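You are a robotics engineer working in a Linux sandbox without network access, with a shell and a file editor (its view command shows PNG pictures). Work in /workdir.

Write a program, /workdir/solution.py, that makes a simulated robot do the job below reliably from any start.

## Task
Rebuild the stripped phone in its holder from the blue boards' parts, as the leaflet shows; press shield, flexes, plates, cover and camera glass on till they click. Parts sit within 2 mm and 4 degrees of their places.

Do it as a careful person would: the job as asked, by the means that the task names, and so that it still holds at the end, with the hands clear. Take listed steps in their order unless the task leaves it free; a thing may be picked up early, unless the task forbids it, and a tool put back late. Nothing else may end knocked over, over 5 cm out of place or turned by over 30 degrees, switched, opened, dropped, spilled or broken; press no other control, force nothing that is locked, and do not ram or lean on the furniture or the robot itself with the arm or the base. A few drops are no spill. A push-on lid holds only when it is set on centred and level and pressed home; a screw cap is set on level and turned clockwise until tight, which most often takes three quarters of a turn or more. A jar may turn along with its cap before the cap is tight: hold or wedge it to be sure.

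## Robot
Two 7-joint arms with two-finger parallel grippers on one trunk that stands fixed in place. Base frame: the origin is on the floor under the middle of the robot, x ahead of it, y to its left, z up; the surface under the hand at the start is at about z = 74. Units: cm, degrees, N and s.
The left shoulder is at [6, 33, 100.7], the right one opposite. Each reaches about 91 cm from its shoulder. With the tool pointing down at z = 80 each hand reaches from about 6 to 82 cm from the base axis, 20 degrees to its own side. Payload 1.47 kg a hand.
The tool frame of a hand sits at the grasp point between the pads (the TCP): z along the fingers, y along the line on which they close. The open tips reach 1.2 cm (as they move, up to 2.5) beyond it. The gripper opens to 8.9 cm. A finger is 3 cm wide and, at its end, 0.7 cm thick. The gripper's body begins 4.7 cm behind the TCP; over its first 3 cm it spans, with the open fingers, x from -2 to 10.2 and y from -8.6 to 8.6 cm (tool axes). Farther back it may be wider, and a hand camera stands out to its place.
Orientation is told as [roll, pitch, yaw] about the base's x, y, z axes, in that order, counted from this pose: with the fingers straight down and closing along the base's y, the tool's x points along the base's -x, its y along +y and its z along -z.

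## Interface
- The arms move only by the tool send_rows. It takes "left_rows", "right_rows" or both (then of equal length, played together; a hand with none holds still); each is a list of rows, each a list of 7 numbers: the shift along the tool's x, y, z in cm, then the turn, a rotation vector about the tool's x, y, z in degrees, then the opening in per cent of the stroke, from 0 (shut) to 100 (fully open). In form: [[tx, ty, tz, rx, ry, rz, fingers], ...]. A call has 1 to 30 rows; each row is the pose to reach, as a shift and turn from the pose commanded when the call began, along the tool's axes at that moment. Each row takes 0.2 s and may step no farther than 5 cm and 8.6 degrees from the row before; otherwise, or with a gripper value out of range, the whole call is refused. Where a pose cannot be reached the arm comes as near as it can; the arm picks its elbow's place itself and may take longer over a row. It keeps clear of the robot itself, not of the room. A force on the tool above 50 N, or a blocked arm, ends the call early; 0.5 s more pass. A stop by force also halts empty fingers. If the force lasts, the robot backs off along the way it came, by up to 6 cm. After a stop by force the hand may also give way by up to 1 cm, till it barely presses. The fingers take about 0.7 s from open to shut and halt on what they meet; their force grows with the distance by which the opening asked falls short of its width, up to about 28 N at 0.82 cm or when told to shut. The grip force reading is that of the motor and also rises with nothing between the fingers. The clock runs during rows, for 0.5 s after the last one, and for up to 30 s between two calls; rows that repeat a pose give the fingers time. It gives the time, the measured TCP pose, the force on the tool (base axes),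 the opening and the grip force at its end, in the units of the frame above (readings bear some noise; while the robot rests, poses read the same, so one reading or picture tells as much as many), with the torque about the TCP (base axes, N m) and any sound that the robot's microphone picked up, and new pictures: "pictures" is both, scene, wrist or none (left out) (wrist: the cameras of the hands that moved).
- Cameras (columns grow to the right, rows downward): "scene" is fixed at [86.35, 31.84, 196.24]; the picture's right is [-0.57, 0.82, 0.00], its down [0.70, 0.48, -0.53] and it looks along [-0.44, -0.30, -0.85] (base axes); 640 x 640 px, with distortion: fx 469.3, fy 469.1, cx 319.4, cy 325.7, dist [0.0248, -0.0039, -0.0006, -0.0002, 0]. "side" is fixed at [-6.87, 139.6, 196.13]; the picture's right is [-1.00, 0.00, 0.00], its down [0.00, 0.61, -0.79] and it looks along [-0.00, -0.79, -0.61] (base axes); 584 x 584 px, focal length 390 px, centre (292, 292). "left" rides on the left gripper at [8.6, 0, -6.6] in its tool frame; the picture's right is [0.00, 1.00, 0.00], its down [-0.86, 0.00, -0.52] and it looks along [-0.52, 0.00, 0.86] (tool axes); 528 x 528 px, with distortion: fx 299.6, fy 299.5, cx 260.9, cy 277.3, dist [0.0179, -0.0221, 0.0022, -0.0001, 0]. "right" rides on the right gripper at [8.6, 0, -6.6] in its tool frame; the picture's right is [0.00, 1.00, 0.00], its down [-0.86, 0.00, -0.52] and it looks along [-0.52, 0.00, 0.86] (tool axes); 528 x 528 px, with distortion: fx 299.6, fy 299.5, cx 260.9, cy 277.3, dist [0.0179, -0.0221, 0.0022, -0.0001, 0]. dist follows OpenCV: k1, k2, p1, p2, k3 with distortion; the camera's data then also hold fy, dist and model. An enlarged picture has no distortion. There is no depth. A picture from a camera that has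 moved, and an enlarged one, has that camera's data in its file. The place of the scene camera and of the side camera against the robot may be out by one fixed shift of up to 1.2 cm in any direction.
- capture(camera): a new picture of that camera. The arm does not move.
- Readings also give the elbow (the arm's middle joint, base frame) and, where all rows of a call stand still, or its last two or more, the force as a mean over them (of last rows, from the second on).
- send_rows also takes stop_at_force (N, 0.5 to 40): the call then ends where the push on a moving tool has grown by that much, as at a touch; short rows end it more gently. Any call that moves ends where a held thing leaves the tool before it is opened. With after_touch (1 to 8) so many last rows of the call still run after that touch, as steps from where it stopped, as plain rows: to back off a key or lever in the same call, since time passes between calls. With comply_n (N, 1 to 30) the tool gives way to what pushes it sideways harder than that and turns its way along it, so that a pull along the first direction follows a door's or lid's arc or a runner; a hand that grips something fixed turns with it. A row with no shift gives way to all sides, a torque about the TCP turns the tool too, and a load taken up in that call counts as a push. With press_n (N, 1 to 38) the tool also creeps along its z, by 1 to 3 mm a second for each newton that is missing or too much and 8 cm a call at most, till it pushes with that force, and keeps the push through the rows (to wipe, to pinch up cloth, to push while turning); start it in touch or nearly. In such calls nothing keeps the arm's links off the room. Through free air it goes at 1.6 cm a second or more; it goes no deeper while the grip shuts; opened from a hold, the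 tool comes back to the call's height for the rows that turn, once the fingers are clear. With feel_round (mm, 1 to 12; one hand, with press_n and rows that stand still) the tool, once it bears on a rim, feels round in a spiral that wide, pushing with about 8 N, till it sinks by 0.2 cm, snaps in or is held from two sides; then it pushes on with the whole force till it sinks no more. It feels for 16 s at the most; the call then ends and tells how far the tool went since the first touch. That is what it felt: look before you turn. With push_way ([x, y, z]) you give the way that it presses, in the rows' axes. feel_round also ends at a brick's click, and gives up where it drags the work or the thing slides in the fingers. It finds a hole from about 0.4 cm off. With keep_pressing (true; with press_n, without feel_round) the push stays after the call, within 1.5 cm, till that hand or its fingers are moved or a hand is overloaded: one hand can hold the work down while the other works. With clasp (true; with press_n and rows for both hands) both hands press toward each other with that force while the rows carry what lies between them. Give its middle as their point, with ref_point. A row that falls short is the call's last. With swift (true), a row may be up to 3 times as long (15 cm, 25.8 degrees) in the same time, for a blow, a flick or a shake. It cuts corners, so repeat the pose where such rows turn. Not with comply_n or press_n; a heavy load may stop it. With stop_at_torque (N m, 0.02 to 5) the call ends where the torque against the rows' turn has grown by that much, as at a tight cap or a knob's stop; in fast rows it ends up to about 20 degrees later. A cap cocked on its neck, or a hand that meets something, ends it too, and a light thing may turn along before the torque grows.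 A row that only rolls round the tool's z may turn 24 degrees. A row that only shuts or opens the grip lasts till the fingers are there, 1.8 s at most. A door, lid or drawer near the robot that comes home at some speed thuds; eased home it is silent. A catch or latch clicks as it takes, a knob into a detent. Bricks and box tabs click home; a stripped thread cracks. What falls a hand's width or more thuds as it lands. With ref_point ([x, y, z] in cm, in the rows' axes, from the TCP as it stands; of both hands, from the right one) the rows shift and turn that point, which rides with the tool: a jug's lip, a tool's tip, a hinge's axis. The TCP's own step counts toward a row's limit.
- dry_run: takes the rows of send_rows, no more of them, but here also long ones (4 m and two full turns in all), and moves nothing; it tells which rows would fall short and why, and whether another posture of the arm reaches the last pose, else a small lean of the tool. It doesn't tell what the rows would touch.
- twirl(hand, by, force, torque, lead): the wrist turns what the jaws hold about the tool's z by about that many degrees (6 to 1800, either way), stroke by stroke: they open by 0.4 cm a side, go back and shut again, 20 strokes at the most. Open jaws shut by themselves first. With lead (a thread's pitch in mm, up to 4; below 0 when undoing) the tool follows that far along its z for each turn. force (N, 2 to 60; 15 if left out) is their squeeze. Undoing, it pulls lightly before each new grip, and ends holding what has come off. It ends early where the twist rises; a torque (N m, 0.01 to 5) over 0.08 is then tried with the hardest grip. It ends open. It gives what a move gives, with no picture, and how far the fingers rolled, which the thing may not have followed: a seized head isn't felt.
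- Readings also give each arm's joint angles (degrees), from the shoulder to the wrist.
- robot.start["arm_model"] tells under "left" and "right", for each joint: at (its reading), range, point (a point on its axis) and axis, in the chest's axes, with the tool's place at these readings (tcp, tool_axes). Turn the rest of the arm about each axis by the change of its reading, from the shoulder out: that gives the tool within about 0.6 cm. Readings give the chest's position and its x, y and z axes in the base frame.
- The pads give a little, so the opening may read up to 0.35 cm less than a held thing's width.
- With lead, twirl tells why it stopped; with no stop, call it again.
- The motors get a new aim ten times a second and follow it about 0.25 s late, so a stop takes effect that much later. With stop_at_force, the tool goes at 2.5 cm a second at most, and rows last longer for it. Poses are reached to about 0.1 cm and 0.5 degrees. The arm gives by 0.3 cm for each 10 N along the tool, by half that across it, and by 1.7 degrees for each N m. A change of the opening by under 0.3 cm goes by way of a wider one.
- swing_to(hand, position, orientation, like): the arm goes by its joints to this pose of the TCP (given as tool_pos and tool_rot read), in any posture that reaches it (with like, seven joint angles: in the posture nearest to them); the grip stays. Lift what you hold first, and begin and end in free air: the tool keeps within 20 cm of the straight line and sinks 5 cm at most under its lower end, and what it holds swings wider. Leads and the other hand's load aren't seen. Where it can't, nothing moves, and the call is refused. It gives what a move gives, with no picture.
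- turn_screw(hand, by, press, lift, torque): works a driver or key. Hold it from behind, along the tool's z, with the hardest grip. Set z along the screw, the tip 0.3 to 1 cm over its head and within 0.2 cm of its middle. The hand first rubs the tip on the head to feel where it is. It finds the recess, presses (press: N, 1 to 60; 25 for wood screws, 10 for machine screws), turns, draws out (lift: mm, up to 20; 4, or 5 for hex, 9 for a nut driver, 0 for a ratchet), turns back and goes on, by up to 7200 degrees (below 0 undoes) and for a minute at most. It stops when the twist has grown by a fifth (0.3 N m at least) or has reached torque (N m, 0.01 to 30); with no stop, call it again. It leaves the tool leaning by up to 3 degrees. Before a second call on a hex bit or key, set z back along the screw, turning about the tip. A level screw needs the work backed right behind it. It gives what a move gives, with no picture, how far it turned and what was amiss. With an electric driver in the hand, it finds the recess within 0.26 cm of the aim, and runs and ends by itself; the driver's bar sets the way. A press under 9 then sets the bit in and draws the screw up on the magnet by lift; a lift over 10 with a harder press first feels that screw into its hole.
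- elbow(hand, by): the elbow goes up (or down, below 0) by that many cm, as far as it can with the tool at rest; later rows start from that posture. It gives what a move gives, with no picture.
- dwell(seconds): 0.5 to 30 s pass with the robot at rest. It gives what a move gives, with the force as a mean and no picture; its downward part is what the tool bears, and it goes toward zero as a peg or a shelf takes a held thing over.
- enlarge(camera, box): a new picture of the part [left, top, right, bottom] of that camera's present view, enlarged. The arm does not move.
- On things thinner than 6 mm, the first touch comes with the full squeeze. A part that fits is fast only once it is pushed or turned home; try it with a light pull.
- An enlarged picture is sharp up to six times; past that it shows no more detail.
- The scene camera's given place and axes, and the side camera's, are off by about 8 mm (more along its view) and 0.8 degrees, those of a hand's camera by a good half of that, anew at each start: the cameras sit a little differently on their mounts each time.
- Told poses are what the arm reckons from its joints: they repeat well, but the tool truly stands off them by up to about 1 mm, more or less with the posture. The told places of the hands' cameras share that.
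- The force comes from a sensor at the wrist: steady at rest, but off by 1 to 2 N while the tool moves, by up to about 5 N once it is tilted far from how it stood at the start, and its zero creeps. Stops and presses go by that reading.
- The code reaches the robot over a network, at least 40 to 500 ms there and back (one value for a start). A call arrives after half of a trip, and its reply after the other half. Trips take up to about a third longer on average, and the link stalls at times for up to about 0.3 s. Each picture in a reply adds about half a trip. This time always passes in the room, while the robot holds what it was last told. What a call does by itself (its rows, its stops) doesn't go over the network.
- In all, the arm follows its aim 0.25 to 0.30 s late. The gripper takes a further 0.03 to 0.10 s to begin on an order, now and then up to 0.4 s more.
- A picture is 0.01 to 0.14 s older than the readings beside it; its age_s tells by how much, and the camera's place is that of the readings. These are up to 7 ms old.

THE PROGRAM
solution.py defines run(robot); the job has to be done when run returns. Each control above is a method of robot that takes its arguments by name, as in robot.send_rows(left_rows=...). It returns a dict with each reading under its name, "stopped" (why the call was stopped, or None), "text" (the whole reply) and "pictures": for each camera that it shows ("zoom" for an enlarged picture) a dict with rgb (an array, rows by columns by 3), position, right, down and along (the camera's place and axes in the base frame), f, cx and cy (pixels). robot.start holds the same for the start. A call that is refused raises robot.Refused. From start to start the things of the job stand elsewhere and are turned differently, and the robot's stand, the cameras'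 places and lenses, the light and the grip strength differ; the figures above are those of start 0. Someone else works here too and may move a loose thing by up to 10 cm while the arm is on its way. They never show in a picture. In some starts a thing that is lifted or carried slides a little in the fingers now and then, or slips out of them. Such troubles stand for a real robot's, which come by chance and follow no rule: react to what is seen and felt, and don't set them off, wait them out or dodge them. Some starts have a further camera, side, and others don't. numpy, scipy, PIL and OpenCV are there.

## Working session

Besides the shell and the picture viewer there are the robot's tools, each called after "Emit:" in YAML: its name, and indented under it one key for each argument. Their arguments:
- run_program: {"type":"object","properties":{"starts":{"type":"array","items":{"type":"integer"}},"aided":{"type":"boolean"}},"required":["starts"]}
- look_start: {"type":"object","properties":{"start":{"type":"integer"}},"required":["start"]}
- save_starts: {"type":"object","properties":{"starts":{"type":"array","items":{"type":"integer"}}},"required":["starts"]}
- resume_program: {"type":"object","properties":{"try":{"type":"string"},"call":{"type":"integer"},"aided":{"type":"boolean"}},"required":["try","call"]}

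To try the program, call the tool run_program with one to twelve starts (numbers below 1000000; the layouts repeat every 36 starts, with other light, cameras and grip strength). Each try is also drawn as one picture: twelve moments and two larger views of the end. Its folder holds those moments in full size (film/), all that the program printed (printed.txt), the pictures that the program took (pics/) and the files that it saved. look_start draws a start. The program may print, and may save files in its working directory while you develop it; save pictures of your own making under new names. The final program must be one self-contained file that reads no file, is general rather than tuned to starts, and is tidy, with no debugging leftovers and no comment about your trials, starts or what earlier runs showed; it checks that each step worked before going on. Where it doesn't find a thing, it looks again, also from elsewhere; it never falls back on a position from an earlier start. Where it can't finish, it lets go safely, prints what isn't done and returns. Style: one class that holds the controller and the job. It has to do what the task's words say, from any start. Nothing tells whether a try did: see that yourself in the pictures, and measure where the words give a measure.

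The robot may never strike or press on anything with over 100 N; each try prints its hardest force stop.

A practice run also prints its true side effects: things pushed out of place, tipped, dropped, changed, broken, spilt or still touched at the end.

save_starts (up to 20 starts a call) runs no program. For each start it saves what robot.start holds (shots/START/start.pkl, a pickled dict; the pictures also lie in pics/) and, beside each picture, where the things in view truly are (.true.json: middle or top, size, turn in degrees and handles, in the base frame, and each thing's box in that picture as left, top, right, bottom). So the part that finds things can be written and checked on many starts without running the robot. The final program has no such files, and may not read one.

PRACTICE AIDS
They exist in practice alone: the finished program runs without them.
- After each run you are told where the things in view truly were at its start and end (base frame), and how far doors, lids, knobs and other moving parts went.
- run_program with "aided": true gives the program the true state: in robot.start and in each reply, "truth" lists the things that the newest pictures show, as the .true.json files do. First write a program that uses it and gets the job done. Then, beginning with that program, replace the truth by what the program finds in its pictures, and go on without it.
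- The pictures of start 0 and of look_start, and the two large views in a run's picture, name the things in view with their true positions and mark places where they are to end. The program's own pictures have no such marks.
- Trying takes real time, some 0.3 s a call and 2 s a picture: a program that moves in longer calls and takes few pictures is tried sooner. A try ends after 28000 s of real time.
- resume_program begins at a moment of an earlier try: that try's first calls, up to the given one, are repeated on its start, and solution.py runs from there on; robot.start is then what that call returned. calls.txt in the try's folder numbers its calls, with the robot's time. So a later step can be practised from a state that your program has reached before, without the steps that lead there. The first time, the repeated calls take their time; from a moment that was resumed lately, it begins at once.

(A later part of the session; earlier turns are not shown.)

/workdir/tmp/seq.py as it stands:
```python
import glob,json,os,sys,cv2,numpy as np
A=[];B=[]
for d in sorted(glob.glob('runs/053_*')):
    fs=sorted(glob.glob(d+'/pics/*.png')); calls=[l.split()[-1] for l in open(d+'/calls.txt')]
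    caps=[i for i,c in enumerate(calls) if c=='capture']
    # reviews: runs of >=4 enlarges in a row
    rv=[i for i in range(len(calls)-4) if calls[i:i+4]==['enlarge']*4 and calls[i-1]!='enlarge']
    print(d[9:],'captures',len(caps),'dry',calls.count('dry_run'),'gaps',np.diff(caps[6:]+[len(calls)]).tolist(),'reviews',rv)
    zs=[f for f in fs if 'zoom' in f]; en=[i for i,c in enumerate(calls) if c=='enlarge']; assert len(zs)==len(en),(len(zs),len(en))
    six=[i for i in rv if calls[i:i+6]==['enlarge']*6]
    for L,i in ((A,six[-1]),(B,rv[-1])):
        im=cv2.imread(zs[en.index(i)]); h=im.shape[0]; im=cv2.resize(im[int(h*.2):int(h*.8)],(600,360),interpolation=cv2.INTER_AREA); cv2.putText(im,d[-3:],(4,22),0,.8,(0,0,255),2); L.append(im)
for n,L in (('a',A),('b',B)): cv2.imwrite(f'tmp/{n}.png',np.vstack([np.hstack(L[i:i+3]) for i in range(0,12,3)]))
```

View /workdir/tmp/a.png

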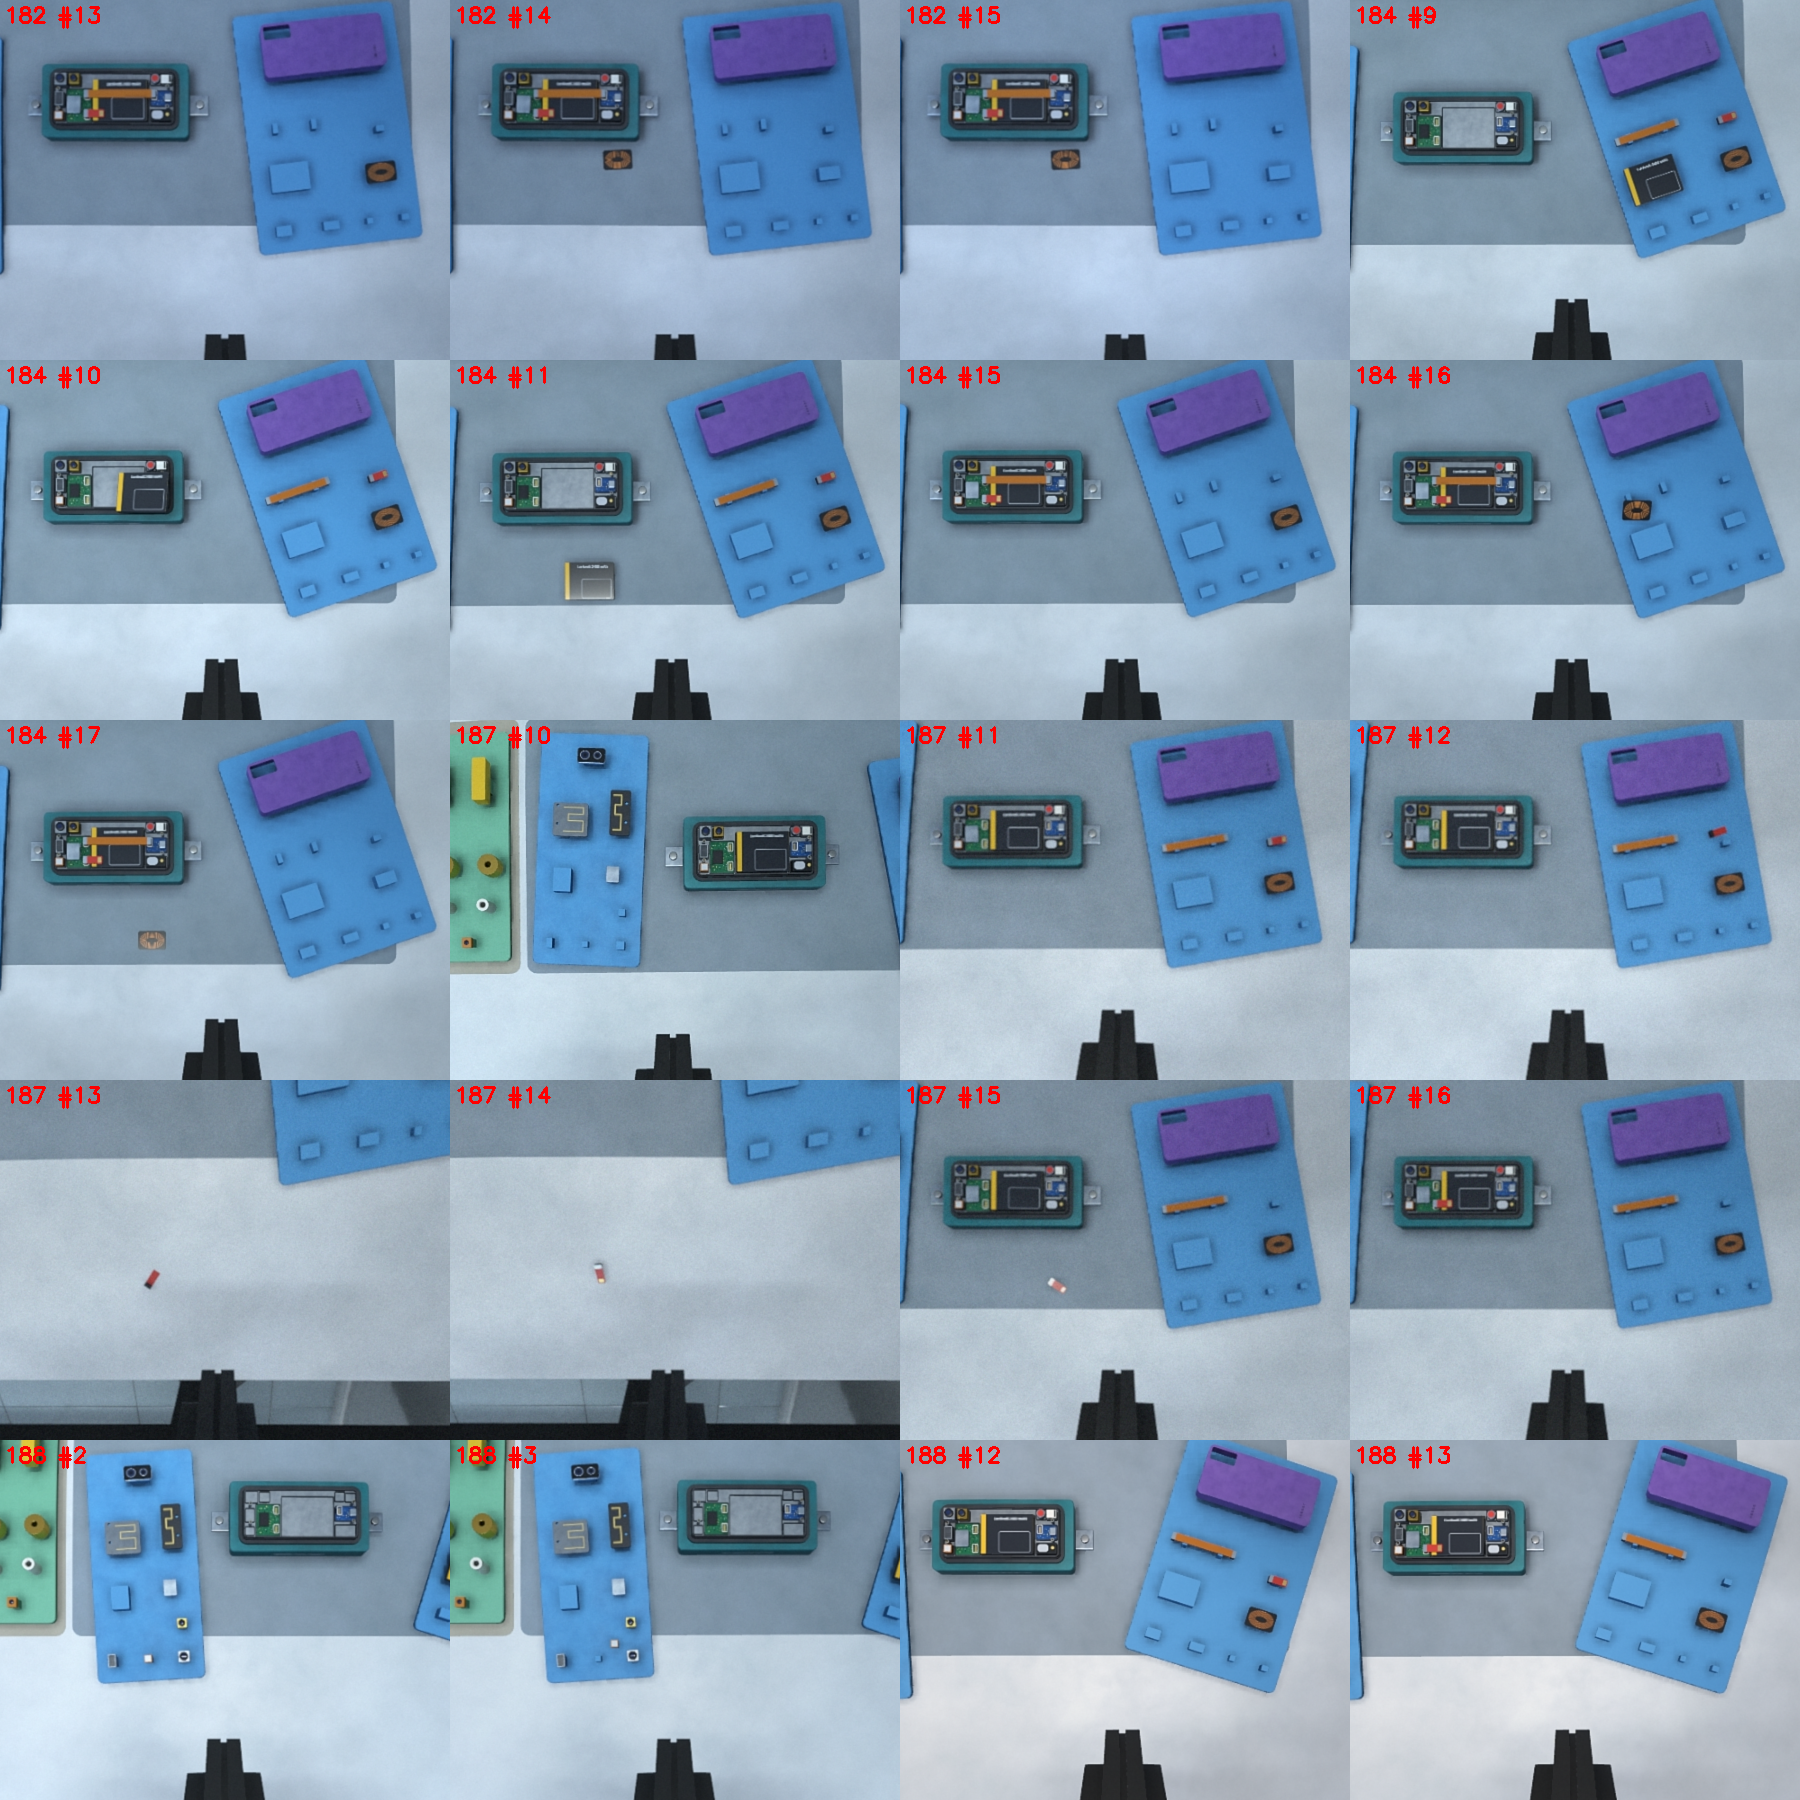

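Emit:
run_program:
  starts: [194,195,196,197,198,199,200,201,202,203,204,205]

```text
start 194: the program ran to its end; ended at 753 s after 566 calls; force stops 0; side effects: none; picture: runs/054_start194/film.png
truly, at the start (base frame, cm): green main board middle [65.8, 30.9, 75.5], turned -93.0 degrees; blue dock board middle [51.9, -8.3, 75.5], turned -95.0 degrees; ear speaker middle [58.3, 32.5, 75.5], turned -93.0 degrees; front camera middle [58.1, 28.4, 75.6], turned -93.0 degrees; main camera middle [57.9, 24.2, 75.7], turned -93.0 degrees; wide camera middle [61.7, 23.9, 75.7], turned -93.0 degrees; speaker box middle [51.4, -13.7, 75.6], turned -95.0 degrees; coin motor middle [51.0, -18.1, 75.5], turned -95.0 degrees; headphone jack middle [50.6, -22.1, 75.6], turned -95.0 degrees; slim battery middle [57.7, -10.3, 75.5], turned -95.0 degrees; charging coil middle [56.1, -20.4, 75.4], turned -95.0 degrees; chip shield middle [66.2, 24.9, 75.3], turned -93.0 degrees; long flex middle [63.3, -12.0, 75.2], turned -95.0 degrees; battery flex middle [61.0, -21.4, 75.2], turned -95.0 degrees; board cover plate middle [72.7, 29.7, 75.4], turned -93.0 degrees; dock cover plate middle [73.4, 23.9, 75.4], turned -93.0 degrees
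truly, at the end (base frame, cm): green main board middle [68.8, 12.4, 75.8], turned -90.0 degrees; main camera middle [71.5, 14.3, 76.0], turned -90.0 degrees; wide camera middle [71.5, 12.7, 76.0], turned -90.0 degrees; slim battery middle [69.2, 7.7, 75.9], turned -90.0 degrees; charging coil middle [68.2, 6.9, 76.2], turned -90.0 degrees; long flex middle [69.8, 7.7, 76.0], turned -91.0 degrees; board cover plate middle [68.8, 13.0, 76.4], turned -90.0 degrees; dock cover plate middle [69.5, 3.2, 76.4], turned -91.0 degrees; purple back cover middle [69.5, 8.5, 76.1], turned -90.0 degrees; camera glass middle [71.5, 13.5, 76.7], turned -89.0 degrees; fingerprint reader middle [59.2, 42.3, 75.5], turned -90.0 degrees; stop sleeve middle [63.5, 40.1, 75.3], turned -90.0 degrees; small blue parts board middle [69.6, 27.7, 74.6], turned -93.0 degrees; thumb nut middle [68.2, 39.5, 75.2], turned -90.0 degrees; stop sleeve middle [63.5, 44.9, 75.3], turned -90.0 degrees; large blue parts board middle [62.7, -16.0, 75.0], turned -95.0 degrees
The phone is rebuilt.

start 195: the program ran to its end; ended at 676 s after 553 calls; force stops 0; side effects: none; picture: runs/054_start195/film.png
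truly, at the start (base frame, cm): green main board middle [65.5, 24.5, 75.5], turned -85.0 degrees; blue dock board middle [57.5, -11.2, 75.5], turned -117.0 degrees; ear speaker middle [57.9, 25.0, 75.5], turned -85.0 degrees; front camera middle [58.3, 20.8, 75.6], turned -85.0 degrees; main camera middle [58.7, 16.6, 75.7], turned -85.0 degrees; wide camera middle [62.5, 17.0, 75.7], turned -85.0 degrees; speaker box middle [55.1, -16.0, 75.6], turned -117.0 degrees; coin motor middle [53.1, -19.9, 75.5], turned -117.0 degrees; headphone jack middle [51.3, -23.5, 75.6], turned -117.0 degrees; slim battery middle [62.2, -15.1, 75.5], turned -117.0 degrees; charging coil middle [57.0, -23.9, 75.4], turned -117.0 degrees; chip shield middle [66.8, 18.6, 75.3], turned -85.0 degrees; long flex middle [66.8, -18.8, 75.2], turned -117.0 degrees; battery flex middle [61.2, -26.7, 75.2], turned -117.0 degrees; board cover plate middle [72.5, 24.3, 75.4], turned -85.0 degrees; dock cover plate middle [74.0, 18.6, 75.4], turned -85.0 degrees
truly, at the end (base frame, cm): green main board middle [73.7, 7.4, 75.8], turned -90.0 degrees; main camera middle [76.4, 9.3, 76.0], turned -90.0 degrees; wide camera middle [76.4, 7.7, 76.0], turned -90.0 degrees; slim battery middle [74.1, 2.7, 75.9], turned -90.0 degrees; board cover plate middle [73.7, 8.0, 76.4], turned -89.0 degrees; dock cover plate middle [74.5, -1.8, 76.4], turned -90.0 degrees; purple back cover middle [74.5, 3.5, 76.1], turned -90.0 degrees; camera glass middle [76.4, 8.5, 76.7], turned -90.0 degrees; fingerprint reader middle [64.2, 37.3, 75.5], turned -90.0 degrees; large blue parts board middle [64.8, -22.3, 75.0], turned -117.0 degrees; stop sleeve middle [68.5, 35.1, 75.3], turned -90.0 degrees; earpiece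 middle [64.2, 42.3, 75.5], turned -90.0 degrees; stop sleeve middle [68.5, 39.9, 75.3], turned -90.0 degrees; small blue parts board middle [69.7, 21.8, 74.6], turned -85.0 degrees; thumb nut middle [73.2, 34.5, 75.2], turned -90.0 degrees; stop sleeve middle [68.5, 44.7, 75.3], turned -90.0 degrees
The phone is rebuilt.

start 196: the program ran to its end; ended at 724 s after 583 calls; force stops 0; side effects: none; picture: runs/054_start196/film.png
truly, at the start (base frame, cm): green main board middle [63.5, 30.6, 75.5], turned -91.0 degrees; blue dock board middle [49.8, -10.4, 75.5], turned -91.0 degrees; ear speaker middle [56.0, 31.9, 75.5], turned -91.0 degrees; front camera middle [55.9, 27.8, 75.6], turned -91.0 degrees; main camera middle [55.8, 23.6, 75.7], turned -91.0 degrees; wide camera middle [59.7, 23.5, 75.7], turned -91.0 degrees; speaker box middle [49.8, -15.8, 75.6], turned -91.0 degrees; coin motor middle [49.7, -20.2, 75.5], turned -91.0 degrees; headphone jack middle [49.7, -24.2, 75.6], turned -91.0 degrees; slim battery middle [55.8, -11.9, 75.5], turned -91.0 degrees; charging coil middle [55.0, -22.0, 75.4], turned -91.0 degrees; chip shield middle [64.2, 24.6, 75.3], turned -91.0 degrees; long flex middle [61.5, -13.1, 75.2], turned -91.0 degrees; battery flex middle [60.0, -22.7, 75.2], turned -91.0 degrees; board cover plate middle [70.5, 29.6, 75.4], turned -91.0 degrees; dock cover plate middle [71.4, 23.8, 75.4], turned -91.0 degrees
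truly, at the end (base frame, cm): green main board middle [68.7, 12.4, 75.8], turned -90.0 degrees; main camera middle [71.5, 14.3, 76.0], turned -92.0 degrees; wide camera middle [71.4, 12.8, 76.0], turned -90.0 degrees; slim battery middle [69.2, 7.7, 75.9], turned -90.0 degrees; charging coil middle [68.2, 6.9, 76.2], turned -90.0 degrees; long flex middle [69.8, 7.7, 76.0], turned -89.0 degrees; board cover plate middle [68.8, 13.0, 76.4], turned -90.0 degrees; dock cover plate middle [69.5, 3.2, 76.4], turned -90.0 degrees; purple back cover middle [69.5, 8.5, 76.1], turned -90.0 degrees; camera glass middle [71.4, 13.5, 76.7], turned -89.0 degrees; fingerprint reader middle [59.2, 42.3, 75.5], turned -90.0 degrees; stop sleeve middle [63.5, 40.1, 75.3], turned -90.0 degrees; small blue parts board middle [67.4, 27.5, 74.6], turned -91.0 degrees; large blue parts board middle [61.2, -17.1, 75.0], turned -91.0 degrees; thumb nut middle [68.2, 39.5, 75.2], turned -90.0 degrees; stop sleeve middle [63.5, 44.9, 75.3], turned -90.0 degrees
The phone is rebuilt.

start 197: the program ran to its end; ended at 660 s after 546 calls; force stops 0; side effects: none; picture: runs/054_start197/film.png
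truly, at the start (base frame, cm): green main board middle [68.3, 26.0, 75.5], turned -88.0 degrees; blue dock board middle [57.0, -20.5, 75.5], turned -69.0 degrees; ear speaker middle [60.8, 26.9, 75.5], turned -88.0 degrees; main camera middle [61.0, 18.5, 75.7], turned -88.0 degrees; wide camera middle [64.9, 18.7, 75.7], turned -88.0 degrees; speaker box middle [58.9, -25.5, 75.6], turned -69.0 degrees; coin motor middle [60.5, -29.6, 75.5], turned -69.0 degrees; headphone jack middle [61.9, -33.4, 75.6], turned -69.0 degrees; slim battery middle [63.1, -19.6, 75.5], turned -69.0 degrees; charging coil middle [66.1, -29.4, 75.4], turned -69.0 degrees; chip shield middle [69.3, 20.0, 75.3], turned -88.0 degrees; long flex middle [68.8, -18.7, 75.2], turned -69.0 degrees; battery flex middle [71.0, -28.2, 75.2], turned -69.0 degrees; board cover plate middle [75.3, 25.4, 75.4], turned -88.0 degrees; dock cover plate middle [76.5, 19.6, 75.4], turned -88.0 degrees; purple back cover middle [77.9, -19.5, 75.8], turned -69.0 degrees
truly, at the end (base frame, cm): main camera middle [76.4, 9.2, 76.0], turned -90.0 degrees; wide camera middle [76.4, 7.7, 76.0], turned -90.0 degrees; slim battery middle [74.1, 2.7, 75.9], turned -90.0 degrees; purple back cover middle [74.5, 3.5, 76.1], turned -90.0 degrees; camera glass middle [76.5, 8.6, 76.7], turned -90.0 degrees; fingerprint reader middle [64.2, 37.3, 75.5], turned -90.0 degrees; stop sleeve middle [68.5, 35.1, 75.3], turned -90.0 degrees; earpiece middle [64.2, 42.3, 75.5], turned -90.0 degrees; stop sleeve middle [68.5, 39.9, 75.3], turned -90.0 degrees; large blue parts board middle [70.1, -22.5, 75.0], turned -69.0 degrees; thumb nut middle [73.2, 34.5, 75.2], turned -90.0 degrees; selfie camera middle [64.2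, 47.3, 75.5], turned -90.0 degrees; small blue parts board middle [72.4, 23.1, 74.6], turned -88.0 degrees; stop sleeve middle [68.5, 44.7, 75.3], turned -90.0 degrees; thumb nut middle [73.2, 39.7, 75.2], turned -90.0 degrees; thumb nut middle [73.2, 44.9, 75.2], turned -90.0 degrees
The phone is rebuilt.

start 198: the program ran to its end; ended at 713 s after 575 calls; force stops 0; side effects: none; picture: runs/054_start198/film.png
truly, at the start (base frame, cm): green main board middle [61.8, 30.4, 75.5], turned -93.0 degrees; blue dock board middle [49.3, -10.4, 75.5], turned -95.0 degrees; ear speaker middle [54.4, 32.0, 75.5], turned -93.0 degrees; front camera middle [54.2, 27.8, 75.6], turned -93.0 degrees; main camera middle [53.9, 23.6, 75.7], turned -93.0 degrees; wide camera middle [57.8, 23.4, 75.7], turned -93.0 degrees; speaker box middle [48.9, -15.8, 75.6], turned -95.0 degrees; coin motor middle [48.5, -20.2, 75.5], turned -95.0 degrees; headphone jack middle [48.2, -24.2, 75.6], turned -95.0 degrees; slim battery middle [55.2, -12.3, 75.5], turned -95.0 degrees; charging coil middle [53.7, -22.4, 75.4], turned -95.0 degrees; chip shield middle [62.3, 24.4, 75.3], turned -93.0 degrees; long flex middle [60.8, -14.0, 75.2], turned -95.0 degrees; battery flex middle [58.6, -23.4, 75.2], turned -95.0 degrees; board cover plate middle [68.8, 29.3, 75.4], turned -93.0 degrees; dock cover plate middle [69.5, 23.4, 75.4], turned -93.0 degrees
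truly, at the end (base frame, cm): green main board middle [68.7, 12.4, 75.8], turned -91.0 degrees; main camera middle [71.4, 14.3, 76.0], turned -90.0 degrees; wide camera middle [71.4, 12.8, 76.0], turned -90.0 degrees; slim battery middle [69.1, 7.7, 75.9], turned -90.0 degrees; charging coil middle [68.2, 6.9, 76.2], turned -90.0 degrees; long flex middle [69.8, 7.7, 76.0], turned -90.0 degrees; board cover plate middle [68.7, 13.0, 76.4], turned -91.0 degrees; dock cover plate middle [69.5, 3.2, 76.4], turned -90.0 degrees; purple back cover middle [69.5, 8.5, 76.1], turned -90.0 degrees; camera glass middle [71.4, 13.5, 76.7], turned -90.0 degrees; fingerprint reader middle [59.2, 42.3, 75.5], turned -90.0 degrees; small blue parts board middle [65.7, 27.2, 74.6], turned -93.0 degrees; stop sleeve middle [63.5, 40.1, 75.3], turned -90.0 degrees; large blue parts board middle [60.3, -17.9, 75.0], turned -95.0 degrees; thumb nut middle [68.2, 39.5, 75.2], turned -90.0 degrees; stop sleeve middle [63.5, 44.9, 75.3], turned -90.0 degrees
The phone is rebuilt.

start 199: the program ran to its end; ended at 776 s after 562 calls; force stops 0; side effects: none; picture: runs/054_start199/film.png
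truly, at the start (base frame, cm): green main board middle [65.9, 30.0, 75.5], turned -83.0 degrees; blue dock board middle [56.7, -8.7, 75.5], turned -111.0 degrees; ear speaker middle [58.3, 30.3, 75.5], turned -83.0 degrees; front camera middle [58.8, 26.1, 75.6], turned -83.0 degrees; main camera middle [59.3, 21.9, 75.7], turned -83.0 degrees; wide camera middle [63.2, 22.4, 75.7], turned -83.0 degrees; speaker box middle [54.8, -13.8, 75.6], turned -111.0 degrees; coin motor middle [53.3, -17.9, 75.5], turned -111.0 degrees; headphone jack middle [51.9, -21.7, 75.6], turned -111.0 degrees; slim battery middle [61.8, -12.2, 75.5], turned -111.0 degrees; charging coil middle [57.6, -21.5, 75.4], turned -111.0 degrees; chip shield middle [67.4, 24.1, 75.3], turned -83.0 degrees; long flex middle [66.8, -15.3, 75.2], turned -111.0 degrees; battery flex middle [62.1, -23.8, 75.2], turned -111.0 degrees; board cover plate middle [72.9, 30.0, 75.4], turned -83.0 degrees; dock cover plate middle [74.6, 24.4, 75.4], turned -83.0 degrees
truly, at the end (base frame, cm): green main board middle [68.7, 12.4, 75.8], turned -90.0 degrees; main camera middle [71.4, 14.3, 76.0], turned -90.0 degrees; wide camera middle [71.5, 12.8, 76.0], turned -90.0 degrees; board cover plate middle [68.7, 13.0, 76.4], turned -89.0 degrees; dock cover plate middle [69.5, 3.2, 76.4], turned -90.0 degrees; purple back cover middle [69.5, 8.5, 76.1], turned -90.0 degrees; camera glass middle [71.4, 13.5, 76.7], turned -90.0 degrees; fingerprint reader middle [59.2, 42.3, 75.5], turned -90.0 degrees; stop sleeve middle [63.5, 40.1, 75.3], turned -90.0 degrees; large blue parts board middle [65.2, -19.0, 75.0], turned -111.0 degrees; thumb nut middle [68.2, 39.5, 75.2], turned -90.0 degrees; small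 blue parts board middle [70.2, 27.5, 74.6], turned -83.0 degrees; stop sleeve middle [63.5, 44.9, 75.3], turned -90.0 degrees; earpiece middle [59.2, 47.3, 75.5], turned -90.0 degrees; thumb nut middle [68.2, 44.7, 75.2], turned -90.0 degrees; stop sleeve middle [63.5, 49.7, 75.3], turned -90.0 degrees
The phone is rebuilt.

start 200: the program ran to its end; ended at 829 s after 600 calls; force stops 0; side effects: none; picture: runs/054_start200/film.png
truly, at the start (base frame, cm): green main board middle [66.6, 25.4, 75.5], turned -84.0 degrees; blue dock board middle [54.7, -22.9, 75.5], turned -67.0 degrees; ear speaker middle [59.0, 25.8, 75.5], turned -84.0 degrees; front camera middle [59.4, 21.7, 75.6], turned -84.0 degrees; main camera middle [59.8, 17.5, 75.7], turned -84.0 degrees; wide camera middle [63.7, 17.9, 75.7], turned -84.0 degrees; speaker box middle [56.8, -27.9, 75.6], turned -67.0 degrees; coin motor middle [58.5, -31.9, 75.5], turned -67.0 degrees; headphone jack middle [60.1, -35.6, 75.6], turned -67.0 degrees; slim battery middle [60.7, -21.9, 75.5], turned -67.0 degrees; charging coil middle [64.1, -31.5, 75.4], turned -67.0 degrees; chip shield middle [68.0, 19.5, 75.3], turned -84.0 degrees; long flex middle [66.5, -20.7, 75.2], turned -67.0 degrees; battery flex middle [69.0, -30.1, 75.2], turned -67.0 degrees; board cover plate middle [73.6, 25.3, 75.4], turned -84.0 degrees; dock cover plate middle [75.2, 19.6, 75.4], turned -84.0 degrees
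truly, at the end (base frame, cm): green main board middle [68.7, 7.3, 75.8], turned -90.0 degrees; main camera middle [71.4, 9.3, 76.0], turned -90.0 degrees; wide camera middle [71.4, 7.8, 76.0], turned -90.0 degrees; slim battery middle [69.1, 2.7, 75.9], turned -90.0 degrees; board cover plate middle [68.7, 8.0, 76.4], turned -90.0 degrees; dock cover plate middle [69.5, -1.8, 76.4], turned -92.0 degrees; purple back cover middle [69.5, 3.5, 76.1], turned -90.0 degrees; camera glass middle [71.4, 8.5, 76.7], turned -90.0 degrees; fingerprint reader middle [59.2, 37.3, 75.5], turned -90.0 degrees; stop sleeve middle [63.5, 35.1, 75.3], turned -90.0 degrees; earpiece middle [59.2, 42.3, 75.5], turned -90.0 degrees; stop sleeve middle [63.5, 39.9, 75.3], turned -90.0 degrees; thumb nut middle [68.2, 34.5, 75.2], turned -90.0 degrees; large blue parts board middle [67.8, -24.5, 75.0], turned -67.0 degrees; thumb nut middle [68.2, 39.7, 75.2], turned -90.0 degrees; stop sleeve middle [63.5, 44.7, 75.3], turned -90.0 degrees
The phone is rebuilt.

start 201: the program ran to its end; ended at 878 s after 617 calls; force stops 0; side effects: none; picture: runs/054_start201/film.png
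truly, at the start (base frame, cm): green main board middle [66.0, 21.3, 75.5], turned -97.0 degrees; blue dock board middle [59.9, -16.0, 75.5], turned -105.0 degrees; ear speaker middle [58.7, 23.3, 75.5], turned -97.0 degrees; front camera middle [58.2, 19.2, 75.6], turned -97.0 degrees; main camera middle [57.8, 15.0, 75.7], turned -97.0 degrees; wide camera middle [61.6, 14.6, 75.7], turned -97.0 degrees; speaker box middle [58.5, -21.2, 75.6], turned -105.0 degrees; coin motor middle [57.3, -25.5, 75.5], turned -105.0 degrees; headphone jack middle [56.2, -29.3, 75.6], turned -105.0 degrees; slim battery middle [65.3, -19.0, 75.5], turned -105.0 degrees; charging coil middle [61.9, -28.6, 75.4], turned -105.0 degrees; chip shield middle [66.1, 15.3, 75.3], turned -97.0 degrees; long flex middle [70.5, -21.6, 75.2], turned -105.0 degrees; battery flex middle [66.6, -30.5, 75.2], turned -105.0 degrees; board cover plate middle [72.9, 19.7, 75.4], turned -97.0 degrees; dock cover plate middle [73.2, 13.8, 75.4], turned -97.0 degrees
truly, at the end (base frame, cm): green main board middle [68.7, 2.4, 75.8], turned -90.0 degrees; main camera middle [71.4, 4.2, 76.0], turned -90.0 degrees; wide camera middle [71.4, 2.7, 76.0], turned -90.0 degrees; slim battery middle [69.1, -2.3, 75.9], turned -90.0 degrees; charging coil middle [68.2, -3.1, 76.2], turned -90.0 degrees; chip shield middle [68.7, 2.9, 76.0], turned -90.0 degrees; long flex middle [69.8, -2.3, 76.0], turned -90.0 degrees; board cover plate middle [68.7, 3.0, 76.4], turned -90.0 degrees; dock cover plate middle [69.5, -6.8, 76.4], turned -90.0 degrees; purple back cover middle [69.5, -1.5, 76.1], turned -90.0 degrees; camera glass middle [71.4, 3.5, 76.7], turned -89.0 degrees; fingerprint reader middle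 [59.2, 32.3, 75.5], turned -90.0 degrees; earpiece middle [59.2, 37.3, 75.5], turned -90.0 degrees; stop sleeve middle [63.5, 30.1, 75.3], turned -90.0 degrees; stop sleeve middle [63.5, 34.9, 75.3], turned -90.0 degrees; selfie camera middle [59.2, 42.3, 75.5], turned -90.0 degrees
The phone is rebuilt.

start 202: the program ran to its end; ended at 992 s after 656 calls; force stops 0; side effects: none; picture: runs/054_start202/film.png
truly, at the start (base frame, cm): green main board middle [62.7, 30.3, 75.5], turned -91.0 degrees; blue dock board middle [56.4, -6.3, 75.5], turned -99.0 degrees; ear speaker middle [55.2, 31.7, 75.5], turned -91.0 degrees; front camera middle [55.2, 27.5, 75.6], turned -91.0 degrees; main camera middle [55.1, 23.3, 75.7], turned -91.0 degrees; wide camera middle [59.0, 23.2, 75.7], turned -91.0 degrees; speaker box middle [55.6, -11.7, 75.6], turned -99.0 degrees; coin motor middle [54.9, -16.0, 75.5], turned -99.0 degrees; headphone jack middle [54.3, -20.0, 75.6], turned -99.0 degrees; slim battery middle [62.1, -8.6, 75.5], turned -99.0 degrees; charging coil middle [59.9, -18.6, 75.4], turned -99.0 degrees; chip shield middle [63.4, 24.3, 75.3], turned -91.0 degrees; long flex middle [67.6, -10.6, 75.2], turned -99.0 degrees; battery flex middle [64.7, -19.9, 75.2], turned -99.0 degrees; board cover plate middle [69.7, 29.4, 75.4], turned -91.0 degrees; dock cover plate middle [70.6, 23.6, 75.4], turned -91.0 degrees
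truly, at the end (base frame, cm): green main board middle [68.7, 12.4, 75.8], turned -90.0 degrees; main camera middle [71.5, 14.3, 76.0], turned -90.0 degrees; wide camera middle [71.5, 12.8, 76.0], turned -90.0 degrees; slim battery middle [69.2, 7.7, 75.9], turned -90.0 degrees; board cover plate middle [68.8, 13.0, 76.4], turned -89.0 degrees; dock cover plate middle [69.5, 3.2, 76.4], turned -89.0 degrees; purple back cover middle [69.5, 8.5, 76.1], turned -90.0 degrees; camera glass middle [71.4, 13.5, 76.7], turned -89.0 degrees; fingerprint reader middle [59.2, 42.3, 75.5], turned -90.0 degrees; stop sleeve middle [63.5, 40.1, 75.3], turned -90.0 degrees; small blue parts board middle [66.7, 27.3, 74.6], turned -91.0 degrees; thumb nut middle [68.2, 39.5, 75.2], turned -90.0 degrees; stop sleeve middle [63.5, 44.9, 75.3], turned -90.0 degrees; earpiece middle [59.2, 47.3, 75.5], turned -90.0 degrees; thumb nut middle [68.2, 44.7, 75.2], turned -90.0 degrees; large blue parts board middle [66.8, -14.6, 75.0], turned -99.0 degrees
The phone is rebuilt.

start 203: the program ran to its end; ended at 691 s after 547 calls; force stops 0; side effects: none; picture: runs/054_start203/film.png
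truly, at the start (base frame, cm): green main board middle [69.3, 26.8, 75.5], turned -89.0 degrees; blue dock board middle [57.5, -8.9, 75.5], turned -103.0 degrees; ear speaker middle [61.8, 27.9, 75.5], turned -89.0 degrees; front camera middle [61.9, 23.7, 75.6], turned -89.0 degrees; main camera middle [61.9, 19.5, 75.7], turned -89.0 degrees; wide camera middle [65.8, 19.6, 75.7], turned -89.0 degrees; speaker box middle [56.2, -14.2, 75.6], turned -103.0 degrees; coin motor middle [55.2, -18.4, 75.5], turned -103.0 degrees; headphone jack middle [54.3, -22.3, 75.6], turned -103.0 degrees; slim battery middle [63.0, -11.6, 75.5], turned -103.0 degrees; charging coil middle [60.0, -21.4, 75.4], turned -103.0 degrees; chip shield middle [70.2, 20.9, 75.3], turned -89.0 degrees; long flex middle [68.3, -14.1, 75.2], turned -103.0 degrees; battery flex middle [64.7, -23.1, 75.2], turned -103.0 degrees; board cover plate middle [76.3, 26.1, 75.4], turned -89.0 degrees; dock cover plate middle [77.4, 20.4, 75.4], turned -89.0 degrees
truly, at the end (base frame, cm): green main board middle [73.7, 7.4, 75.8], turned -90.0 degrees; main camera middle [76.5, 9.3, 76.0], turned -90.0 degrees; wide camera middle [76.4, 7.8, 76.0], turned -90.0 degrees; slim battery middle [74.2, 2.7, 75.9], turned -90.0 degrees; charging coil middle [73.2, 1.9, 76.2], turned -90.0 degrees; board cover plate middle [73.8, 8.0, 76.4], turned -89.0 degrees; dock cover plate middle [74.5, -1.8, 76.4], turned -90.0 degrees; purple back cover middle [74.5, 3.5, 76.1], turned -90.0 degrees; camera glass middle [76.4, 8.5, 76.7], turned -90.0 degrees; fingerprint reader middle [64.2, 37.3, 75.5], turned -90.0 degrees; stop sleeve middle [68.5, 35.1, 75.3], turned -90.0 degrees; earpiece middle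 [64.2, 42.3, 75.5], turned -90.0 degrees; stop sleeve middle [68.5, 39.9, 75.3], turned -90.0 degrees; large blue parts board middle [67.1, -18.0, 75.0], turned -103.0 degrees; thumb nut middle [73.2, 34.5, 75.2], turned -90.0 degrees; selfie camera middle [64.2, 47.3, 75.5], turned -90.0 degrees
The phone is rebuilt.

start 204: the program ran to its end; ended at 784 s after 612 calls; force stops 0; side effects: none; picture: runs/054_start204/film.png
truly, at the start (base frame, cm): green main board middle [67.3, 21.6, 75.5], turned -87.0 degrees; blue dock board middle [61.5, -14.1, 75.5], turned -104.0 degrees; ear speaker middle [59.7, 22.4, 75.5], turned -87.0 degrees; front camera middle [59.9, 18.2, 75.6], turned -87.0 degrees; main camera middle [60.1, 14.0, 75.7], turned -87.0 degrees; wide camera middle [64.0, 14.2, 75.7], turned -87.0 degrees; speaker box middle [60.2, -19.3, 75.6], turned -104.0 degrees; coin motor middle [59.1, -23.6, 75.5], turned -104.0 degrees; headphone jack middle [58.1, -27.5, 75.6], turned -104.0 degrees; slim battery middle [66.9, -16.9, 75.5], turned -104.0 degrees; charging coil middle [63.8, -26.6, 75.4], turned -104.0 degrees; chip shield middle [68.4, 15.6, 75.3], turned -87.0 degrees; long flex middle [72.2, -19.4, 75.2], turned -104.0 degrees; battery flex middle [68.5, -28.4, 75.2], turned -104.0 degrees; board cover plate middle [74.3, 21.1, 75.4], turned -87.0 degrees; dock cover plate middle [75.6, 15.4, 75.4], turned -87.0 degrees
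truly, at the end (base frame, cm): green main board middle [73.7, 2.3, 75.8], turned -90.0 degrees; main camera middle [76.4, 4.3, 76.0], turned -90.0 degrees; wide camera middle [76.4, 2.8, 76.0], turned -90.0 degrees; slim battery middle [74.1, -2.3, 75.9], turned -90.0 degrees; charging coil middle [73.1, -3.2, 76.2], turned -90.0 degrees; long flex middle [74.8, -2.3, 76.0], turned -90.0 degrees; board cover plate middle [73.7, 2.9, 76.4], turned -90.0 degrees; dock cover plate middle [74.5, -6.8, 76.4], turned -90.0 degrees; purple back cover middle [74.5, -1.5, 76.1], turned -90.0 degrees; camera glass middle [76.4, 3.5, 76.7], turned -90.0 degrees; fingerprint reader middle [64.2, 32.3, 75.5], turned -90.0 degrees; earpiece middle [64.2, 37.3, 75.5], turned -90.0 degrees; stop sleeve middle [68.5, 30.1, 75.3], turned -90.0 degrees; stop sleeve middle [68.5, 34.9, 75.3], turned -90.0 degrees; selfie camera middle [64.2, 42.3, 75.5], turned -90.0 degrees; stop sleeve middle [68.5, 39.7, 75.3], turned -90.0 degrees
The phone is rebuilt.

start 205: the program ran to its end; ended at 828 s after 616 calls; force stops 0; side effects: none; picture: runs/054_start205/film.png
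truly, at the start (base frame, cm): green main board middle [57.8, 29.2, 75.5], turned -82.0 degrees; blue dock board middle [55.2, -17.9, 75.5], turned -66.0 degrees; ear speaker middle [50.2, 29.4, 75.5], turned -82.0 degrees; front camera middle [50.8, 25.2, 75.6], turned -82.0 degrees; main camera middle [51.4, 21.1, 75.7], turned -82.0 degrees; wide camera middle [55.2, 21.6, 75.7], turned -82.0 degrees; speaker box middle [57.4, -22.8, 75.6], turned -66.0 degrees; coin motor middle [59.2, -26.8, 75.5], turned -66.0 degrees; headphone jack middle [60.9, -30.5, 75.6], turned -66.0 degrees; slim battery middle [61.3, -16.7, 75.5], turned -66.0 degrees; charging coil middle [64.8, -26.3, 75.4], turned -66.0 degrees; chip shield middle [59.4, 23.4, 75.3], turned -82.0 degrees; long flex middle [66.9, -15.4, 75.2], turned -66.0 degrees; battery flex middle [69.6, -24.8, 75.2], turned -66.0 degrees; board cover plate middle [64.9, 29.4, 75.4], turned -82.0 degrees; dock cover plate middle [66.6, 23.7, 75.4], turned -82.0 degrees
truly, at the end (base frame, cm): green main board middle [68.7, 12.3, 75.8], turned -90.0 degrees; main camera middle [71.4, 14.2, 76.0], turned -90.0 degrees; wide camera middle [71.4, 12.7, 76.0], turned -90.0 degrees; slim battery middle [69.2, 7.7, 75.9], turned -90.0 degrees; board cover plate middle [68.7, 12.9, 76.4], turned -90.0 degrees; dock cover plate middle [69.5, 3.2, 76.4], turned -90.0 degrees; purple back cover middle [69.5, 8.5, 76.1], turned -90.0 degrees; camera glass middle [71.4, 13.4, 76.7], turned -90.0 degrees; small blue parts board middle [62.2, 26.8, 74.6], turned -82.0 degrees; fingerprint reader middle [59.2, 42.3, 75.5], turned -90.0 degrees; stop sleeve middle [63.5, 40.1, 75.3], turned -90.0 degrees; thumb nut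 middle [68.2, 39.5, 75.2], turned -90.0 degrees; stop sleeve middle [63.5, 44.9, 75.3], turned -90.0 degrees; earpiece middle [59.2, 47.3, 75.5], turned -90.0 degrees; large blue parts board middle [68.4, -19.2, 75.0], turned -66.0 degrees; thumb nut middle [68.2, 44.7, 75.2], turned -90.0 degrees
The phone is rebuilt.
```

```bash
cd /workdir && cmp solution.py core_v19_verified.py && sed -i 's/053_/054_/' tmp/seq.py && python3 tmp/seq.py
```

```text
start194 captures 24 dry 18 gaps [26, 26, 25, 25, 25, 26, 25, 25, 25, 32, 27, 33, 39, 41, 26, 33, 27, 26] reviews [306, 444, 505]
start195 captures 24 dry 18 gaps [26, 26, 25, 26, 25, 26, 25, 25, 25, 32, 27, 26, 32, 34, 33, 33, 27, 26] reviews [307, 424, 492]
start196 captures 24 dry 18 gaps [26, 34, 25, 25, 25, 26, 25, 25, 25, 39, 27, 33, 40, 41, 27, 33, 27, 26] reviews [321, 460, 522]
start197 captures 24 dry 18 gaps [26, 26, 25, 25, 25, 26, 25, 25, 25, 32, 28, 26, 32, 34, 26, 33, 27, 26] reviews [306, 424, 485]
start198 captures 24 dry 18 gaps [27, 26, 25, 25, 25, 26, 25, 25, 25, 39, 27, 33, 39, 41, 26, 33, 27, 26] reviews [314, 452, 513]
start199 captures 24 dry 18 gaps [26, 26, 25, 25, 26, 26, 25, 25, 26, 32, 27, 34, 32, 41, 26, 33, 27, 26] reviews [308, 440, 501]
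start200 captures 25 dry 19 gaps [26, 26, 25, 25, 25, 34, 25, 32, 25, 33, 27, 26, 32, 15, 50, 26, 33, 34, 26] reviews [322, 470, 531]
start201 captures 26 dry 20 gaps [26, 26, 25, 25, 25, 26, 26, 25, 15, 41, 32, 27, 26, 33, 15, 51, 33, 33, 27, 26] reviews [338, 488, 556]
start202 captures 26 dry 20 gaps [26, 26, 25, 25, 26, 26, 32, 22, 42, 25, 25, 32, 27, 49, 33, 41, 26, 41, 27, 26] reviews [378, 526, 595]
start203 captures 24 dry 18 gaps [26, 26, 25, 25, 25, 26, 25, 25, 25, 32, 27, 27, 33, 34, 26, 33, 27, 26] reviews [306, 425, 486]
start204 captures 25 dry 19 gaps [33, 26, 25, 25, 32, 33, 25, 25, 26, 15, 62, 27, 26, 32, 34, 26, 33, 27, 26] reviews [373, 490, 551]
start205 captures 25 dry 18 gaps [26, 26, 25, 25, 25, 26, 25, 25, 25, 39, 42, 27, 33, 39, 42, 26, 33, 27, 26] reviews [314, 494, 555]
```

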